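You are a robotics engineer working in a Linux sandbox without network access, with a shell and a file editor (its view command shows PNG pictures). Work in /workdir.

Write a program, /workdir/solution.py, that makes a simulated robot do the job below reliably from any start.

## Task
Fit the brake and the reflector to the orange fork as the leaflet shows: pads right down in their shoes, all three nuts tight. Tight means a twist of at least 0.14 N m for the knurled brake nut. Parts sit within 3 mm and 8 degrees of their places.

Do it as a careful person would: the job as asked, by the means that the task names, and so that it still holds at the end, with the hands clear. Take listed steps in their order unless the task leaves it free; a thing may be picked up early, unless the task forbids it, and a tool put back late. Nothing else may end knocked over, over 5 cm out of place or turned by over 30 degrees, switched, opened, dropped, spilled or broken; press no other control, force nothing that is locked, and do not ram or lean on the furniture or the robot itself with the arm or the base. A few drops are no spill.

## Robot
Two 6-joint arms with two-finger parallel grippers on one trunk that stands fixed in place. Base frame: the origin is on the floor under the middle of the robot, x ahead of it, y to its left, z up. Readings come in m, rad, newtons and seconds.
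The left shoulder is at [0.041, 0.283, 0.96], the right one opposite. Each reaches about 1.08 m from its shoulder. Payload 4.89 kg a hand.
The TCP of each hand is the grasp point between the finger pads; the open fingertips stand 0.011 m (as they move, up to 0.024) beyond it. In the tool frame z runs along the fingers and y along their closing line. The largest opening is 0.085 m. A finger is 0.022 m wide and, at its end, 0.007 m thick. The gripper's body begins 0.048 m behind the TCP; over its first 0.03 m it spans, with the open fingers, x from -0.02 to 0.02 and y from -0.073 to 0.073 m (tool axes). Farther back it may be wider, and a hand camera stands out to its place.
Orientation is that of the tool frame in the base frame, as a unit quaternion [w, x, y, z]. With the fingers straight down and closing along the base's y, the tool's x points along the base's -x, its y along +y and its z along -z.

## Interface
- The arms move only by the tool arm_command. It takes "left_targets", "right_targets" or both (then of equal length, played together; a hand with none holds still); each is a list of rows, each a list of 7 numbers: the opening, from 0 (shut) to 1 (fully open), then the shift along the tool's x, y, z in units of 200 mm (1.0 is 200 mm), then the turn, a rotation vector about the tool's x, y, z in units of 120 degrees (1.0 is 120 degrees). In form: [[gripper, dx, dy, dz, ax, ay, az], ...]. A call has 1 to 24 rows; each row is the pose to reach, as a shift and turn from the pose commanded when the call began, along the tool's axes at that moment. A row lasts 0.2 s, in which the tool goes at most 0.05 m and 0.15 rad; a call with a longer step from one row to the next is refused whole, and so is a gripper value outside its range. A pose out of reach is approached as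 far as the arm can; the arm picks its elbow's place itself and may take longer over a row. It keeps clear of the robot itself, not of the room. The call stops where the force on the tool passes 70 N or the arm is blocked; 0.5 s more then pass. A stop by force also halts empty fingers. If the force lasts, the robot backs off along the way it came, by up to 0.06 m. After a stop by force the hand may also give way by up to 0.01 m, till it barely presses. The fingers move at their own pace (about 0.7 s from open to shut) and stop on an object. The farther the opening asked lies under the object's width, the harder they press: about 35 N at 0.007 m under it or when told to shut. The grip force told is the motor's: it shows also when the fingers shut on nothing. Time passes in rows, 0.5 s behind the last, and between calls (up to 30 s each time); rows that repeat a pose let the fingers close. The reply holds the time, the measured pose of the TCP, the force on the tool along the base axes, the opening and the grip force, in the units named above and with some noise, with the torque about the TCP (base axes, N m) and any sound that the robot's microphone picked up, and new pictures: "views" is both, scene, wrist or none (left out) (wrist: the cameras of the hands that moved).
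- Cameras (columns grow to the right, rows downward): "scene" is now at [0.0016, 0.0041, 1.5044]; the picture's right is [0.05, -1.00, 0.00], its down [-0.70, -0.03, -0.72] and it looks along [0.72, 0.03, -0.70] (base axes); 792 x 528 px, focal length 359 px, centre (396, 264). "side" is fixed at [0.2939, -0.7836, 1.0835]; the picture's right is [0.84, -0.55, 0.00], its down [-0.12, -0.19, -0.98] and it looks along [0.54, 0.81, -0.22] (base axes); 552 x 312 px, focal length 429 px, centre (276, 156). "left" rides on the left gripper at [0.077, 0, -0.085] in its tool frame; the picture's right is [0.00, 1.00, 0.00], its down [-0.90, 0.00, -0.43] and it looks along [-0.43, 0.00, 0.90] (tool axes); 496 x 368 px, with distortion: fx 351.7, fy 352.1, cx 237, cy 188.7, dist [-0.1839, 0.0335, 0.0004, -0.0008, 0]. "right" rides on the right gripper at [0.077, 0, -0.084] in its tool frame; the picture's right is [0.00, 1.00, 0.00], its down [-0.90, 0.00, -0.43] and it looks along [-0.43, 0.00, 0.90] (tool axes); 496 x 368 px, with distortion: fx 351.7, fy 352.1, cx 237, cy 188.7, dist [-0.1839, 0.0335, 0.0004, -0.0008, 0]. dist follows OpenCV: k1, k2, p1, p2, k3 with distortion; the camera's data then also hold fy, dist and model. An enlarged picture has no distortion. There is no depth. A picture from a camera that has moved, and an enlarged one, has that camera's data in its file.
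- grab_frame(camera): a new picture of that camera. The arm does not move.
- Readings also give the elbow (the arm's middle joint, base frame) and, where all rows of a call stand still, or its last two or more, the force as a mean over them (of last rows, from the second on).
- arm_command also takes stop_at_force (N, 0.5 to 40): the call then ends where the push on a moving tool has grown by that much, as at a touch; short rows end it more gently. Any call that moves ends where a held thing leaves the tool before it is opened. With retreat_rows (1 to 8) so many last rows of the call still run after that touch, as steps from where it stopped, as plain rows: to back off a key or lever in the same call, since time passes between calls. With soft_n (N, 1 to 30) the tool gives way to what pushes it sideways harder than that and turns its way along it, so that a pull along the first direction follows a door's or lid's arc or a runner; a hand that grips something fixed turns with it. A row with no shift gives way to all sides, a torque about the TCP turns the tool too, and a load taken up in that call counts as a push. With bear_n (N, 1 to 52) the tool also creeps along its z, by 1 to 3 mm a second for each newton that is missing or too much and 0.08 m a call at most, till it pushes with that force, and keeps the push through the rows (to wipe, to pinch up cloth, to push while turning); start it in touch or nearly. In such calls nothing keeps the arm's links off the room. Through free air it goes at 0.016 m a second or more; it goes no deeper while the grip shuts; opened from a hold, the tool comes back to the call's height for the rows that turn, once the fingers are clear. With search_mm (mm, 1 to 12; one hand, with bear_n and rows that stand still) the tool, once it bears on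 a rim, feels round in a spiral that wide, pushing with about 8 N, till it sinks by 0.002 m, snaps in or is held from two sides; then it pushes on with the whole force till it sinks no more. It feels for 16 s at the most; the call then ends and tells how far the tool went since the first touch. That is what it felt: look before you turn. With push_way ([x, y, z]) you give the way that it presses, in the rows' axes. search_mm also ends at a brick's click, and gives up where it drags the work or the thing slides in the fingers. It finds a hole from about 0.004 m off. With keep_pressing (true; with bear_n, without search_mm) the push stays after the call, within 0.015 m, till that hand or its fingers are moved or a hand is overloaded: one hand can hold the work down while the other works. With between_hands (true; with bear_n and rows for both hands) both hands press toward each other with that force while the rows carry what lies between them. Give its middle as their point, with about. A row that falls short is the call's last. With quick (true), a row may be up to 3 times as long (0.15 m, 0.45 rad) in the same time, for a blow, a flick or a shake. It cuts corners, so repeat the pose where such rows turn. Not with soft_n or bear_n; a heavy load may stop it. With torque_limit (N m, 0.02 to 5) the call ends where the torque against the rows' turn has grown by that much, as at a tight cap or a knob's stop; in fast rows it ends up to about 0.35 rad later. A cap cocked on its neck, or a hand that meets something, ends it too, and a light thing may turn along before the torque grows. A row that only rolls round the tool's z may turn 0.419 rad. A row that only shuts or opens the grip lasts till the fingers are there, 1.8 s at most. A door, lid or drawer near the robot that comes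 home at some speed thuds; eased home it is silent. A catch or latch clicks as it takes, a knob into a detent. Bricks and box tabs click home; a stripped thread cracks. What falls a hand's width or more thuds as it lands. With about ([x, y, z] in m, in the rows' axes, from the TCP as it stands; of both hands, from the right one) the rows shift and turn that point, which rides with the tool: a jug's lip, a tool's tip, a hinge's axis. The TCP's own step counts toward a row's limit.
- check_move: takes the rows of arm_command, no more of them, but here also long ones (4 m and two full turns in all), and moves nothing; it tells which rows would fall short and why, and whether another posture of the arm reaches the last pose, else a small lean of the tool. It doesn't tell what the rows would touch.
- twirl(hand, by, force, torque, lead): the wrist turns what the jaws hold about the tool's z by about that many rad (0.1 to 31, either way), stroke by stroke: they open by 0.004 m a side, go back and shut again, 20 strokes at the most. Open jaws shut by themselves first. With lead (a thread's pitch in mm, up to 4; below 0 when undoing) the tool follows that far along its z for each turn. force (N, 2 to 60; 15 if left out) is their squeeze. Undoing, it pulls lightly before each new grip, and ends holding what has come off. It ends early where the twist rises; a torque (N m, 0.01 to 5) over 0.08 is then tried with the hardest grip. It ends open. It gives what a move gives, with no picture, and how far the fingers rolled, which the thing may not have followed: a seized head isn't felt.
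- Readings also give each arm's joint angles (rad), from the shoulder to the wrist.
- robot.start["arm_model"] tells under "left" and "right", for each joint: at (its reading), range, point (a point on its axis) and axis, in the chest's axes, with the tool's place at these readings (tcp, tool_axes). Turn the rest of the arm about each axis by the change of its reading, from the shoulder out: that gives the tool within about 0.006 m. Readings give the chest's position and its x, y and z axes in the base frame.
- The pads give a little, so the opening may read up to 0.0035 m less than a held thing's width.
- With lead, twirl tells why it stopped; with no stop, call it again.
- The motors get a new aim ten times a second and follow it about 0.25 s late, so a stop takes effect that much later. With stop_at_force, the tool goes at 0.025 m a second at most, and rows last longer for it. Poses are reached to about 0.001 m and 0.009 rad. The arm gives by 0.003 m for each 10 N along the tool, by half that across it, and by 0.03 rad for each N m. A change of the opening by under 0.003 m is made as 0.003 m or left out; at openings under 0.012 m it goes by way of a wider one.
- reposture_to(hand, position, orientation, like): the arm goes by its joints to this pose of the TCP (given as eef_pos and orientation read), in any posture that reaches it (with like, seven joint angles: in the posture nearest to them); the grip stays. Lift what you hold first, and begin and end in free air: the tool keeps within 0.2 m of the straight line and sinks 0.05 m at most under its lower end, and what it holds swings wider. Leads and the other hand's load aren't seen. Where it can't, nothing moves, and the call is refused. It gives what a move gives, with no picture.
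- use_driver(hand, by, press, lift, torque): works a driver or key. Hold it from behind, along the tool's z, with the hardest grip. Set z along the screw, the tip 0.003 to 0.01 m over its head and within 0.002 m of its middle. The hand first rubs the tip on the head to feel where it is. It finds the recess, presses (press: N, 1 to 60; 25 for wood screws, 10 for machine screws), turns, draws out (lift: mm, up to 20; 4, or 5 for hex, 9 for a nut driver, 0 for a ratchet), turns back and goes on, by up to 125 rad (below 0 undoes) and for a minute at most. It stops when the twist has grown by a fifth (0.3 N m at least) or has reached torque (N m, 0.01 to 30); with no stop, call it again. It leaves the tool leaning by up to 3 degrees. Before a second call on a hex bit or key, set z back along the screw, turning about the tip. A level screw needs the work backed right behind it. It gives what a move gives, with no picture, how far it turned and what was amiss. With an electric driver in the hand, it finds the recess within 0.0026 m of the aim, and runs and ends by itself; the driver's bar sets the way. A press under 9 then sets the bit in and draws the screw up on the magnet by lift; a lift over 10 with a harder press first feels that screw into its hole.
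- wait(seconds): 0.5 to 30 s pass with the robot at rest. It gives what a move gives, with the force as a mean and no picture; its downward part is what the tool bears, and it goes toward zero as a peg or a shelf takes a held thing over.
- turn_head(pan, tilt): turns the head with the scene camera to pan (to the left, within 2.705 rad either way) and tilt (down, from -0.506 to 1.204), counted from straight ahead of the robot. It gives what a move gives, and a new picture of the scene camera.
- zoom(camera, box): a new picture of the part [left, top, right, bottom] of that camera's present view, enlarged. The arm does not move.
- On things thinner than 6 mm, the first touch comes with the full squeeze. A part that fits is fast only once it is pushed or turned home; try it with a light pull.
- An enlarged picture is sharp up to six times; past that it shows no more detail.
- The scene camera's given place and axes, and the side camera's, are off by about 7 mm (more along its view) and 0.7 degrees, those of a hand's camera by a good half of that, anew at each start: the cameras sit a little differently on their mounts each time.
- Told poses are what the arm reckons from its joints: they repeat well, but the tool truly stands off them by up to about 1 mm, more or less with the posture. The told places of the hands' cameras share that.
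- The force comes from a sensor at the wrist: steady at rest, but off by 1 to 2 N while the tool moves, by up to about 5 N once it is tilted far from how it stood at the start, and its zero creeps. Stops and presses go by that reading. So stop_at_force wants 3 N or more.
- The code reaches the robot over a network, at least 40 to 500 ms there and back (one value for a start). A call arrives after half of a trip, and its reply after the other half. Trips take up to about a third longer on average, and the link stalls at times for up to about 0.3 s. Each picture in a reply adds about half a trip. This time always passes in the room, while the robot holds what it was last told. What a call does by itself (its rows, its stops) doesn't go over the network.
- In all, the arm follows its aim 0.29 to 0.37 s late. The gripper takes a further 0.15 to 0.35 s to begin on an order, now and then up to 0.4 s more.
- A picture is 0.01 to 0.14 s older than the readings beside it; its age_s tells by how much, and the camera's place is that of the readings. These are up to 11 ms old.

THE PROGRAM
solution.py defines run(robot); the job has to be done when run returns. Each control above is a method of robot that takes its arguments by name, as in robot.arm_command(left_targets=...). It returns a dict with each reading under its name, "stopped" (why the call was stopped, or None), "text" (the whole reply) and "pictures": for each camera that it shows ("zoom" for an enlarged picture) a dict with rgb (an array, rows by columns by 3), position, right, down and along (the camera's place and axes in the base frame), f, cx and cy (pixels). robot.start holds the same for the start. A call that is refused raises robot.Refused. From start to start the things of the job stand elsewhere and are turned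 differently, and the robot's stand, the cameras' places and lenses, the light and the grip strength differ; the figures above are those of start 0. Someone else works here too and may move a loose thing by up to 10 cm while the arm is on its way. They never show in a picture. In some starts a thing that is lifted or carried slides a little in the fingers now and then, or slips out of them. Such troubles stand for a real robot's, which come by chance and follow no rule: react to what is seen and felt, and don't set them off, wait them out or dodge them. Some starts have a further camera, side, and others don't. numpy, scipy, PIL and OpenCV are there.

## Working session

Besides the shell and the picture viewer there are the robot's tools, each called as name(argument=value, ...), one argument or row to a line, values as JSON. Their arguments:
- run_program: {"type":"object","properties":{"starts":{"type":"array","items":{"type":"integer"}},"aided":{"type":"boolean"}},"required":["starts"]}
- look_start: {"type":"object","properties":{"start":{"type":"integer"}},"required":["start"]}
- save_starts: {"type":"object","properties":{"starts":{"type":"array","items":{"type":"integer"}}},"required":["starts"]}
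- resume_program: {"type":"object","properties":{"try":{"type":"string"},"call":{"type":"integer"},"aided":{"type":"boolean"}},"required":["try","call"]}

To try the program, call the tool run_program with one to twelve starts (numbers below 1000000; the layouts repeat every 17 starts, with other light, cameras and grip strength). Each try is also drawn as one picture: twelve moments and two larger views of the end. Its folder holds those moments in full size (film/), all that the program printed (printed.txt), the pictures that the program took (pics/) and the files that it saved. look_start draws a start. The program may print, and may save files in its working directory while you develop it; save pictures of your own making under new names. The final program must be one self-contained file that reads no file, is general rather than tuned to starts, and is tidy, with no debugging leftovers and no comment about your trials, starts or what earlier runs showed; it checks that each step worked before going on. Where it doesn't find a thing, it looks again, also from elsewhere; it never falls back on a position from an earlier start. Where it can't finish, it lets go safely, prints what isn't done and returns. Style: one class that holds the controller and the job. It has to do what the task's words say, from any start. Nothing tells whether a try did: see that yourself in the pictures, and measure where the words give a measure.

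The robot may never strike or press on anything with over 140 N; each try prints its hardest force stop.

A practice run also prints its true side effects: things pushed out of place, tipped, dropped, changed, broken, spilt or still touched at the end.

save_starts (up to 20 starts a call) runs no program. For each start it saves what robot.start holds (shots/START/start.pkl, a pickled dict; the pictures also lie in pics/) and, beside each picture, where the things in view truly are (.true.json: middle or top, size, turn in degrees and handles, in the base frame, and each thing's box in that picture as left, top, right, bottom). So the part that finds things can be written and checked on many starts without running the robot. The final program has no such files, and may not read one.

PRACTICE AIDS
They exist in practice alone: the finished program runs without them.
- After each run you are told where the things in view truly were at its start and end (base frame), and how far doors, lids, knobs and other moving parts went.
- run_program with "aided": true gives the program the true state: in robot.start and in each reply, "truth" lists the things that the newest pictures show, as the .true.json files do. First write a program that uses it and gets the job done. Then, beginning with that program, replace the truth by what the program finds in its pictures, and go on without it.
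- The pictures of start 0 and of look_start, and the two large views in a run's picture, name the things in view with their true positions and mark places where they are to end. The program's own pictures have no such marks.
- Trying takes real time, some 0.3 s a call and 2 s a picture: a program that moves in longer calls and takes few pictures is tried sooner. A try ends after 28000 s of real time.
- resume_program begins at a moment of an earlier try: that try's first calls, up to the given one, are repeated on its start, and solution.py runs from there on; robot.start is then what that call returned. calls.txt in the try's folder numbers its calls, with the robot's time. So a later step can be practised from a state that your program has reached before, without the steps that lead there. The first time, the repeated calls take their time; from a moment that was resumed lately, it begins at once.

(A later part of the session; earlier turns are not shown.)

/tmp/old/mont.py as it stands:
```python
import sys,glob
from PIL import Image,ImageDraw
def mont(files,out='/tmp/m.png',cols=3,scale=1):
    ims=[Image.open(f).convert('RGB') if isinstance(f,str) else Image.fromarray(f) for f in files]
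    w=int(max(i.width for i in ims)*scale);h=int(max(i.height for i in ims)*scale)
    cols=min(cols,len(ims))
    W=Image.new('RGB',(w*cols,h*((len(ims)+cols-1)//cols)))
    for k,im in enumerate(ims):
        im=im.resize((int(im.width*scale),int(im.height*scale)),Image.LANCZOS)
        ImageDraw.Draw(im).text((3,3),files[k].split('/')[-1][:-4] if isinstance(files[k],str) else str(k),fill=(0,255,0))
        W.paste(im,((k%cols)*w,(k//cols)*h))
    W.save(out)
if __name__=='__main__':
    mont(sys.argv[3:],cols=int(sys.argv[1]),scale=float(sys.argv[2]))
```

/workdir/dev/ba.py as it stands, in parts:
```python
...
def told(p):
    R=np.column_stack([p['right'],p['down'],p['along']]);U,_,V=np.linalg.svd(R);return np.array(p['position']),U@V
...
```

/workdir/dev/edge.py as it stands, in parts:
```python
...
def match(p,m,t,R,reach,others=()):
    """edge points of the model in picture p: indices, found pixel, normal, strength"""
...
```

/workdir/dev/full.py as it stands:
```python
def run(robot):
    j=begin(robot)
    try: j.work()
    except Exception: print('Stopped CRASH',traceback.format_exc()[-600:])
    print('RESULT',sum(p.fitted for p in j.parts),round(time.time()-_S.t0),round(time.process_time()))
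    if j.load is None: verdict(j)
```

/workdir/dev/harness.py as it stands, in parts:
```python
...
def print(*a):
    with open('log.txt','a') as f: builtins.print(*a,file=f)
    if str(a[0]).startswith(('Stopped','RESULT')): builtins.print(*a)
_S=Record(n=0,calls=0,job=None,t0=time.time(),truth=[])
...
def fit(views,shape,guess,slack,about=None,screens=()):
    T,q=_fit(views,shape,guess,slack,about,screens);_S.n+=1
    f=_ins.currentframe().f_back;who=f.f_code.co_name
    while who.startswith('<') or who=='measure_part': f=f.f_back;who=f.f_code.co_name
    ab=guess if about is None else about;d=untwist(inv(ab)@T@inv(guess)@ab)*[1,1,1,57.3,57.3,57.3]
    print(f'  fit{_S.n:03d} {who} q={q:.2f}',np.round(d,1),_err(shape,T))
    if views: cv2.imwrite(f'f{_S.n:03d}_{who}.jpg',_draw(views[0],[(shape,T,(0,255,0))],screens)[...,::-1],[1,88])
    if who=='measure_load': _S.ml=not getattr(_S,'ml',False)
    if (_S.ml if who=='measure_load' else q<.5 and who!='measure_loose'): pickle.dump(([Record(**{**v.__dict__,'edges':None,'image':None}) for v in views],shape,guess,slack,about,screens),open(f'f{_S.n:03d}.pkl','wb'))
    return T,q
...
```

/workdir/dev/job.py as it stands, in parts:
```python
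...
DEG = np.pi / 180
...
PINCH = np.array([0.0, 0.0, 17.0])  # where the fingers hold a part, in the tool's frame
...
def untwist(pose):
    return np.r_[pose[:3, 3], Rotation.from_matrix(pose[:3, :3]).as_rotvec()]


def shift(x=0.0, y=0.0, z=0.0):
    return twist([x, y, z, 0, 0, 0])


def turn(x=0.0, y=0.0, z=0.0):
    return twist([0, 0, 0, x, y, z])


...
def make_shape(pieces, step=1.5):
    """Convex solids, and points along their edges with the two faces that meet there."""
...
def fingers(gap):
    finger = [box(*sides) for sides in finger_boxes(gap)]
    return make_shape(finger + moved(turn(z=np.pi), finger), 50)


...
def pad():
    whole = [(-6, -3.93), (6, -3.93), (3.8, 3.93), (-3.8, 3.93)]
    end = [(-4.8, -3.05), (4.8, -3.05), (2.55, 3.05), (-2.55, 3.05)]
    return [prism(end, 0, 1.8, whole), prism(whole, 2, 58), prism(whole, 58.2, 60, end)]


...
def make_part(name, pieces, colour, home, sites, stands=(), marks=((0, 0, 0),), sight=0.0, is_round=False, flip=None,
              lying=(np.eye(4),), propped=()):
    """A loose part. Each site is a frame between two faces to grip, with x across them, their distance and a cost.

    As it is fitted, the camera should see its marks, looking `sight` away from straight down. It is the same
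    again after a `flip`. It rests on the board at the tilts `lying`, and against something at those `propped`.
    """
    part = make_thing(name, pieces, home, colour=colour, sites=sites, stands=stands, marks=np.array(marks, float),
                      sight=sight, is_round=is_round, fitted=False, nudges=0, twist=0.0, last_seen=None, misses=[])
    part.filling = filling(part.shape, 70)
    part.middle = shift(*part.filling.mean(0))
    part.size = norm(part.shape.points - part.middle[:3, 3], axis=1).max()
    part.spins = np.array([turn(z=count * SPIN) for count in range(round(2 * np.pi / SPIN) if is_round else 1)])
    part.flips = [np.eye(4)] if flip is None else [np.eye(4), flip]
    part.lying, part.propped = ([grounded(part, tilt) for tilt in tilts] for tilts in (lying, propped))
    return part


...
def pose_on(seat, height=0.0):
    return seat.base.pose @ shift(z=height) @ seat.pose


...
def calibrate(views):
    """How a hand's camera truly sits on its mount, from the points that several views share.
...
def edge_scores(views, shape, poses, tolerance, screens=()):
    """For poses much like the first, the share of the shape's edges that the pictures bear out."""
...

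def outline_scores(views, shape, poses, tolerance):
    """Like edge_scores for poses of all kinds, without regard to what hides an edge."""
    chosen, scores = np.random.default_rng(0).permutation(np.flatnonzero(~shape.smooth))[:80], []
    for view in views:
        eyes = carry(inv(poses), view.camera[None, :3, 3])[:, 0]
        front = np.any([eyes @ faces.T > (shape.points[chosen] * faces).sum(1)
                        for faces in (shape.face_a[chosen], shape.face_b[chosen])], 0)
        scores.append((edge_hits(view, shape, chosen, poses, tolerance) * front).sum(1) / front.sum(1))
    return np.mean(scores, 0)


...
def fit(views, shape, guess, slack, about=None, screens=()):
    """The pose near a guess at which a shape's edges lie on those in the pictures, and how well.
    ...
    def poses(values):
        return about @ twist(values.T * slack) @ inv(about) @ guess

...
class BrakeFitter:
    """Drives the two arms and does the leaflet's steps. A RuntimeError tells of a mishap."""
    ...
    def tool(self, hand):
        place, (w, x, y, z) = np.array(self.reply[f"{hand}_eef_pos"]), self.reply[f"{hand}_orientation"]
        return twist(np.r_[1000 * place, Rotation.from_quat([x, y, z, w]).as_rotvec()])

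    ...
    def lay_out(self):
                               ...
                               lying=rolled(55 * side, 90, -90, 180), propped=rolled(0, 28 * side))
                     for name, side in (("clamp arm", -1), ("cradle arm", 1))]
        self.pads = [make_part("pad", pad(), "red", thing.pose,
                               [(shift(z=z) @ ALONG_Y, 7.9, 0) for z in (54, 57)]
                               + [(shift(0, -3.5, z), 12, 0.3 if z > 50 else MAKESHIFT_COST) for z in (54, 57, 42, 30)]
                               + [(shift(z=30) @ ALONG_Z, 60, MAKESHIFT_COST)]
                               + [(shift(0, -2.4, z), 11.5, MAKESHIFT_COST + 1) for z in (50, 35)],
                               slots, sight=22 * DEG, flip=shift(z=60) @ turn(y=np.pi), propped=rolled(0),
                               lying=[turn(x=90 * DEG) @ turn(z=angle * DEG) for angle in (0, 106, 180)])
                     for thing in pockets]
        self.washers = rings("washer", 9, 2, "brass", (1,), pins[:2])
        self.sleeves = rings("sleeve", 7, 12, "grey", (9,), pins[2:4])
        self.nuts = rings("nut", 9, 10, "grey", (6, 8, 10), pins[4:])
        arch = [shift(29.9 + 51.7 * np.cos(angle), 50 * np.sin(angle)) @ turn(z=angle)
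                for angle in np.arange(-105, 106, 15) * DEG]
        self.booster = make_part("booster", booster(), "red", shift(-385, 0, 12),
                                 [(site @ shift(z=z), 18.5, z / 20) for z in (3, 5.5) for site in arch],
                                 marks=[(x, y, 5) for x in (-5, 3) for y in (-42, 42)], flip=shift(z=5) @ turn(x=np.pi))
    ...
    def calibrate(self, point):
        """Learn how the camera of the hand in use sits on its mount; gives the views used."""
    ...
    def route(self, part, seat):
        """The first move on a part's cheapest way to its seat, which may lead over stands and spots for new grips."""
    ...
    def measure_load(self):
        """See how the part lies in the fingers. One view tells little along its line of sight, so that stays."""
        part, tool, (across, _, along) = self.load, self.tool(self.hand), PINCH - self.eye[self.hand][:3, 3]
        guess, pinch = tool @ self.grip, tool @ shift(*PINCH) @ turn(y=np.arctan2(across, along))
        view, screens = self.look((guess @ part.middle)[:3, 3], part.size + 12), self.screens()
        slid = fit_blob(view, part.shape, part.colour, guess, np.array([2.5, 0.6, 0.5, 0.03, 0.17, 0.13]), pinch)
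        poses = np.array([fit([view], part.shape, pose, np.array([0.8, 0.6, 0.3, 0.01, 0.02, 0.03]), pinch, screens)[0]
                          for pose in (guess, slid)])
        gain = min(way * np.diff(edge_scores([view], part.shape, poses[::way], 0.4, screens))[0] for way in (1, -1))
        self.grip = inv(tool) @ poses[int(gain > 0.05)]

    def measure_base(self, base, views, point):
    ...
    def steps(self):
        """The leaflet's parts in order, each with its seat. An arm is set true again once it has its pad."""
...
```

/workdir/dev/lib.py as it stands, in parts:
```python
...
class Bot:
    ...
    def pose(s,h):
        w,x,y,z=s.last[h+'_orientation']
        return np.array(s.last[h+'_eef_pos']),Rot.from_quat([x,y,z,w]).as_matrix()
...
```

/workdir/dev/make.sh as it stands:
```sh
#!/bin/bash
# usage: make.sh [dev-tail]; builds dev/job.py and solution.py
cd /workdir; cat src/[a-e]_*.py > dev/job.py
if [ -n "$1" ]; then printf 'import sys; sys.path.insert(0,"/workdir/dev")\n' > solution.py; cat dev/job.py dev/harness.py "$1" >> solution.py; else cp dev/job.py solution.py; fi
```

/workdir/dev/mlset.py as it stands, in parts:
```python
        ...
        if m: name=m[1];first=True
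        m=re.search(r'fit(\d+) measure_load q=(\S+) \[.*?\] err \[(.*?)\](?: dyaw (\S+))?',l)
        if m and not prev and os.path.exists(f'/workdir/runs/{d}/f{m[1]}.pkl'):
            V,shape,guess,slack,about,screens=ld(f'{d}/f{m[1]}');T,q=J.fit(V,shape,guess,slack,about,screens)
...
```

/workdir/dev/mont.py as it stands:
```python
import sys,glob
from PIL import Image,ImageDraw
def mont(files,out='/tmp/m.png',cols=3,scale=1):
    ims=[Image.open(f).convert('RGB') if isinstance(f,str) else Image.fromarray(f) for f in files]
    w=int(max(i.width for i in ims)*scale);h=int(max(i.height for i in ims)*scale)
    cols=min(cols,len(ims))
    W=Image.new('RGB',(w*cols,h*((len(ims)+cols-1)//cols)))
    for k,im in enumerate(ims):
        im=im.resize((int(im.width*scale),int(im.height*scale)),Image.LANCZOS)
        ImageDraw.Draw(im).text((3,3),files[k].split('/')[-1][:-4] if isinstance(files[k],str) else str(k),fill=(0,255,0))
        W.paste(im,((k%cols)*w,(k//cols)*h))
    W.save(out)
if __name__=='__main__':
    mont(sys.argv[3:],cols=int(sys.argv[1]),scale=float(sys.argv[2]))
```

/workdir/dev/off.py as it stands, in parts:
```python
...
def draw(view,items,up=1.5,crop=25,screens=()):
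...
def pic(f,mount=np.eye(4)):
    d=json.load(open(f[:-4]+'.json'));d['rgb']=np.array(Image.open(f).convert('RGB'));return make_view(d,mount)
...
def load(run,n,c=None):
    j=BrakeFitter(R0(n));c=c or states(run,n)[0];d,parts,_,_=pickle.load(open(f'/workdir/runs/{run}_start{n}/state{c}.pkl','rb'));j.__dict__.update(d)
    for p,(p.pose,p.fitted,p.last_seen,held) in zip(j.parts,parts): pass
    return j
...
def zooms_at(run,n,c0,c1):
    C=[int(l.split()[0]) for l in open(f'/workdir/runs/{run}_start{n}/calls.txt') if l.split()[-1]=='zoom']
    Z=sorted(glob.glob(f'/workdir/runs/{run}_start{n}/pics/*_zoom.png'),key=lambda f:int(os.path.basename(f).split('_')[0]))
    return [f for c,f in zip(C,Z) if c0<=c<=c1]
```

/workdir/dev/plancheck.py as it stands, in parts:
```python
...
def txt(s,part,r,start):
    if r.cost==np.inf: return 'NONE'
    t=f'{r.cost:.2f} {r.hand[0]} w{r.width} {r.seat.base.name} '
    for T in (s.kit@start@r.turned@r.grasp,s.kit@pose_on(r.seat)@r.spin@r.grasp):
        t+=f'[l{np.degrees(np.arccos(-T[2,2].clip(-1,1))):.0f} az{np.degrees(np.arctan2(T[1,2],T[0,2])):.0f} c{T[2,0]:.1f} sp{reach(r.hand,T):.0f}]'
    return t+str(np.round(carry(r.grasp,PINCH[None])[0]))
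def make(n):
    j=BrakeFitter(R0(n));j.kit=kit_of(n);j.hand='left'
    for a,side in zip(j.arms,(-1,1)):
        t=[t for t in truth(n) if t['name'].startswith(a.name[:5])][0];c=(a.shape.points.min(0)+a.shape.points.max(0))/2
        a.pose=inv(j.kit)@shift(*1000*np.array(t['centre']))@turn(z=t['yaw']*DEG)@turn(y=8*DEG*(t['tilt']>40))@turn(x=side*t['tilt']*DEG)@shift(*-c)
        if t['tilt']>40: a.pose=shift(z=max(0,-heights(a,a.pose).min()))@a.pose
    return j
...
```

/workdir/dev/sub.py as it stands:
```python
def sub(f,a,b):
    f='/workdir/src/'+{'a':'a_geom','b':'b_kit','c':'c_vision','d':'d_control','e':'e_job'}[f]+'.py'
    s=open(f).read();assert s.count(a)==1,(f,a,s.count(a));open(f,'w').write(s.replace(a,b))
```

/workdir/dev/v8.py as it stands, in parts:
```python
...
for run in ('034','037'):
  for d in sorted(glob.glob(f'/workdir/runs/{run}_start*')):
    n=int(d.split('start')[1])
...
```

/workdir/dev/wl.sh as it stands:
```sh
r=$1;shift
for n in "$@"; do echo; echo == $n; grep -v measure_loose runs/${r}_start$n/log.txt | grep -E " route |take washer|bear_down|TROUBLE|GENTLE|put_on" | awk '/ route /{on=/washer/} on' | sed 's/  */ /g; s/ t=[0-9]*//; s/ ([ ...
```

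View /tmp/m.png

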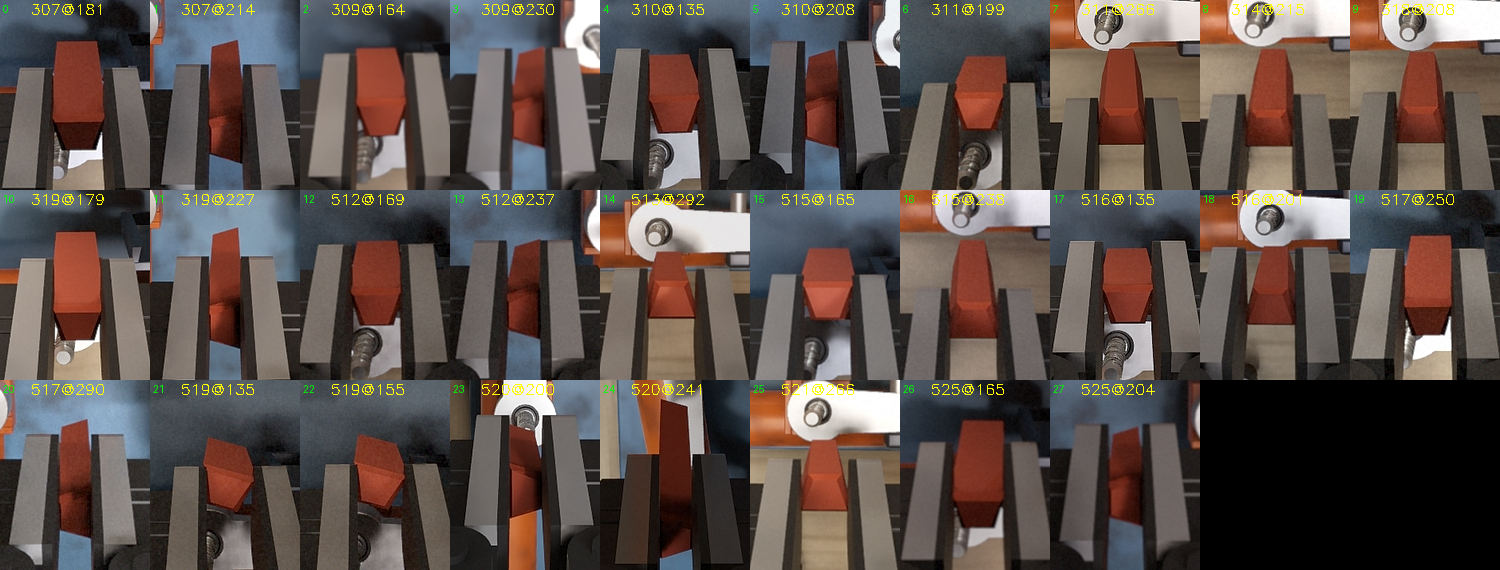

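```bash
cd /workdir/dev; cat > v9.py <<'EOF'
from plancheck import *
n=519;j=make(n)
d=json.load(open(f'/workdir/runs/037_start{n}/pics/000_left.json')) if os.path.exists(f'/workdir/runs/037_start{n}/pics/000_left.json') else None
if d: d['rgb']=np.zeros((368,496,3),'u1');print('have start pic',d['position'])
mount=calibrate([pic(f) for f in zooms_at('037',n,0,22)])[0];print(untwist(mount))
st=j.steps()
for p,s in st[:2]: p.pose=pose_on(s)
part,seat=st[2];j.hand='left'
plans=[]
for k in range(2):
    r=j.route(part,seat);print(txt(j,part,r,part.pose));plans.append(r);part.misses.append(part.pose@r.turned@r.grasp)
pickle.dump((mount,[r.grasp for r in plans]),open('/tmp/p519.pkl','wb'))
print(j.eye['left'])
EOF
python v9.py; ls ../runs/037_start519/pics | head -8; ls ../shots
```

```text
have start pic [0.4572, 0.1689, 1.127]
[-4.24  1.82 -4.66  0.    0.    0.  ]
2.49 l w12.0 clamp arm [l22 az180 c0.4 sp70][l22 az-0 c0.4 sp16][ 0.  6. 58.]
3.43 l w12.0 clamp arm [l30 az180 c0.5 sp49][l30 az-0 c0.5 sp27][-0. -8. 62.]
[[  0.    -0.9   -0.43  76.9 ]
 [  1.     0.     0.    -1.02]
 [ -0.    -0.43   0.9  -83.3 ]
 [  0.     0.     0.     1.  ]]
000_left.json
000_left.png
000_right.json
000_right.png
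000_scene.json
000_scene.png
000_side.json
000_side.png
0
1
10
11
12
13
14
15
16
2
3
4
5
6
7
8
9
```

save_starts(
  starts=[519],
)

```text
shots/519: start.pkl, pics/000_scene.true.json, pics/000_right.true.json, pics/000_left.true.json, pics/000_side.true.json
```

```bash
cd /workdir/dev; cat > v9.py <<'EOF'
from off import *
n=519
class R: start=pickle.load(open('/workdir/shots/519/start.pkl','rb'))
j=BrakeFitter(R);mount,G=pickle.load(open('/tmp/p519.pkl','rb'));j.mount['left']=mount;j.hand='left';part=j.pads[0];j.load=part
j.screens=lambda *a:[];ims=[]
for c,g in ((135,G[0]),(206,G[1]),(224,None),(246,None)):
    f=zooms_at('037',n,c,c)[0];v=pic(f,mount);tool=v.told@inv(j.eye['left']);j.tool=lambda h:tool
    if g is not None: j.grip=inv(g);g0=g
    v.screens=[(fingers(11.3-1.6),tool),(part.shape,tool@j.grip)];j.look=lambda *a:v
    guess=tool@j.grip;j.measure_load();T=tool@j.grip
    S=lambda T:edge_scores([v],part.shape,T[None],.4)[0]
    print(c,'guess',round(S(guess),2),'now',round(S(T),2),untwist(g0@j.grip)*[1,1,1,57,57,57])
    ims.append(draw(v,[(part.shape,T)],up=2.5,crop=40))
    across,_,along=PINCH-j.eye['left'][:3,3];pinch=tool@shift(*PINCH)@turn(y=np.arctan2(across,along))
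    R_=[fit([v],part.shape,tool@inv(g0)@shift(y=-3)@turn(z=a*DEG)@shift(y=3),np.array([0.8,0.6,0.3,0.01,0.05,0.03]),pinch) for a in (-16,16)]
    for T,q in R_: print('    alt',round(q,2),untwist(g0@inv(tool)@T)*[1,1,1,57,57,57])
    ims.append(draw(v,[(part.shape,max(R_,key=lambda r:r[1])[0])],up=2.5,crop=40))
mont(ims,cols=8,scale=1)
EOF
python v9.py
```

```text
135 guess 0.3 now 0.31 [ 0.01  0.83  0.16  0.14  0.2  -0.24]
    alt 0.52 [  0.33  -0.1   -0.06   0.07   0.57 -16.19]
    alt 0.16 [-1.17  2.2   0.32  0.79  0.24 15.41]
206 guess 0.22 now 0.33 [ 0.9   0.78  0.09  0.08 -0.14 -0.33]
    alt 0.47 [  1.12  -0.1    0.01  -0.54  -0.35 -14.92]
    alt 0.12 [-0.15  2.33  0.33  1.83 -0.34 15.65]
224 guess 0.31 now 0.31 [ 1.15  0.88  0.11  0.19 -0.27 -0.39]
    alt 0.5 [  1.23   0.14   0.05  -0.29  -0.41 -15.07]
    alt 0.14 [-0.91  4.57  0.7   3.37 -0.38 15.72]
246 guess 0.34 now 0.36 [ 1.27  0.87  0.11 -0.04 -0.32 -0.63]
    alt 0.46 [  1.32   0.2    0.05  -0.19  -0.43 -15.18]
    alt 0.13 [-1.14  5.25  0.8   3.43 -0.42 16.05]
```

View /tmp/m.png

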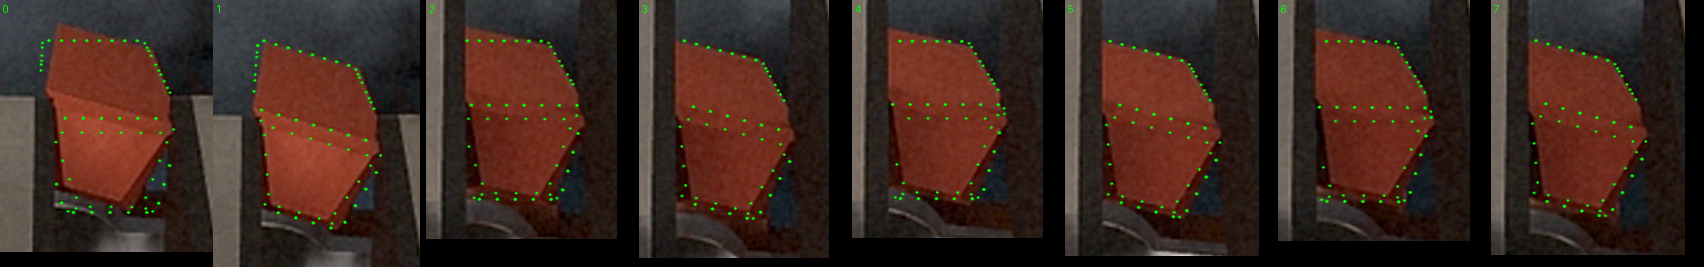

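```bash
cd /workdir/dev; cat > v10.py <<'EOF'
from off import *
from multiprocessing import Pool
P=make_shape(pad());jobs=[]
for run in ('027','028','033','035','036'):
  for d in sorted(glob.glob(f'/workdir/runs/{run}_start*')):
    if not os.path.exists(d+'/log.txt'): continue
    for l in open(d+'/log.txt'):
        m=re.match(r'  fit(\d+) measure_load',l)
        if m and os.path.exists(f'{d}/f{m[1]}.pkl'): jobs.append((f'{d}/f{m[1]}.pkl',l[l.find('dyaw'):].strip()))
def one(a):
    f,l=a
    views,shape,guess,slack,about,screens=pickle.load(open(f,'rb'))
    if len(shape.solids)!=3 or abs(shape.points[:,2].max()-60)>.1: return
    v=views[0];v.image=cv2.GaussianBlur(np.log(v.rgb.astype("f4") + 25), (0, 0), 0.7)
    sl=np.array([0.8,0.6,0.3,0.01,0.02,0.03])
    T,q=fit([v],shape,guess,sl,about,screens);G=[]
    for an in(-16,16):
        U=fit([v],shape,guess@shift(y=-3)@turn(z=an*DEG)@shift(y=3),sl,about,screens)[0];poses=np.array([T,U])
        G.append(min(way*np.diff(edge_scores([v],shape,poses[::way],0.4,screens))[0] for way in(1,-1)))
    return max(G),q,f[14:],l
R=sorted([r for r in Pool(2).map(one,jobs) if r],reverse=True)
print(len(jobs),len(R))
for r in R[:16]: print(f'{r[0]:.2f} q{r[1]:.2f}',*r[2:])
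EOF
time python v10.py
```

```text
361 112
0.21 q0.35 028_start48/f111.pkl dyaw -14 tilt 0/1
0.20 q0.38 028_start48/f101.pkl dyaw -7 tilt 5/3
0.20 q0.38 028_start48/f100.pkl dyaw -15 tilt 3/3
0.19 q0.38 028_start48/f098.pkl dyaw -9 tilt 5/3
0.19 q0.38 028_start48/f097.pkl dyaw -16 tilt 3/3
0.17 q0.37 028_start48/f095.pkl dyaw -11 tilt 5/4
0.17 q0.37 028_start48/f094.pkl dyaw -17 tilt 3/4
0.14 q0.36 028_start48/f107.pkl dyaw -12 tilt 4/3
0.14 q0.36 028_start48/f106.pkl dyaw -14 tilt 3/3
0.14 q0.38 028_start48/f104.pkl dyaw -12 tilt 4/3
0.14 q0.38 028_start48/f103.pkl dyaw -14 tilt 3/3
0.08 q0.63 036_start429/f153.pkl dyaw -180 tilt 90/91
0.02 q0.44 028_start48/f092.pkl dyaw -11 tilt 5/4
0.02 q0.44 028_start48/f091.pkl dyaw -18 tilt 3/4
-0.01 q0.32 028_start48/f178.pkl dyaw -178 tilt 9/174
-0.01 q0.32 028_start48/f177.pkl dyaw -180 tilt 3/174
real	0m8.635s
user	0m12.832s
sys	0m1.183s
```

```bash
cd /workdir/dev; cat > ed.py <<'EOF'
from sub import sub
sub('b','''              lying=(np.eye(4),), propped=()):''','''              lying=(np.eye(4),), propped=(), cants=()):''')
sub('b','''and against something at those `propped`.
''','''and against something at those `propped`.
    The closing fingers may turn it by one of the `cants`.
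''')
sub('b','''                      sight=sight, is_round=is_round, fitted=False, nudges=0, twist=0.0, last_seen=None, misses=[])
''','''                      sight=sight, is_round=is_round, cants=cants,
                      fitted=False, nudges=0, twist=0.0, last_seen=None, misses=[])
''')
sub('e','''                               lying=[turn(x=90 * DEG) @ turn(z=angle * DEG) for angle in (0, 106, 180)])
''','''                               lying=[turn(x=90 * DEG) @ turn(z=angle * DEG) for angle in (0, 106, 180)],
                               cants=[shift(y=-3) @ turn(z=angle * DEG) @ shift(y=3) for angle in (-16, 16)])
''')
sub('e','''        poses = np.array([fit([view], part.shape, pose, np.array([0.8, 0.6, 0.3, 0.01, 0.02, 0.03]), pinch, screens)[0]
                          for pose in (guess, slid)])
        gain = min(way * np.diff(edge_scores([view], part.shape, poses[::way], 0.4, screens))[0] for way in (1, -1))
        self.grip = inv(tool) @ poses[int(gain > 0.05)]
''','''        kept, *rivals = (fit([view], part.shape, pose, np.array([0.8, 0.6, 0.3, 0.01, 0.02, 0.03]), pinch, screens)[0]
                         for pose in (guess, slid, *(guess @ cant for cant in part.cants)))
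        gains = [edge_gain(view, part.shape, kept, rival, screens) for rival in rivals]
        self.grip = inv(tool) @ (rivals[np.argmax(gains)] if max(gains) > 0.05 else kept)
''')
sub('c','''def outline_scores(''','''def edge_gain(view, shape, pose, rival, screens):
    """How much better a rival pose shows than a pose, by the edges that either of them has in view."""
    pair = np.array([pose, rival])
    return min(way * np.diff(edge_scores([view], shape, pair[::way], 0.4, screens))[0] for way in (1, -1))


def outline_scores(''')
EOF
python ed.py
python - <<'EOF'
s=open('/workdir/dev/harness.py').read()
s=s.replace("if who=='measure_load': _S.ml=not getattr(_S,'ml',False)","_S.ml=who=='measure_load' and getattr(_S,'mlc',None)!=_S.calls\n    if _S.ml: _S.mlc=_S.calls")
open('/workdir/dev/harness.py','w').write(s)
EOF
./make.sh; python v9.py | grep guess; cd ..; dev/make.sh dev/full.py
```

```text
135 guess 0.3 now 0.52 [  0.35  -0.12  -0.06   0.05   0.56 -16.2 ]
206 guess 0.22 now 0.46 [  1.1   -0.05   0.02  -0.5   -0.35 -14.99]
224 guess 0.49 now 0.54 [  1.37   0.09   0.04  -0.35  -0.58 -14.34]
246 guess 0.47 now 0.49 [  1.58   0.13   0.04  -0.25  -0.75 -14.02]
```

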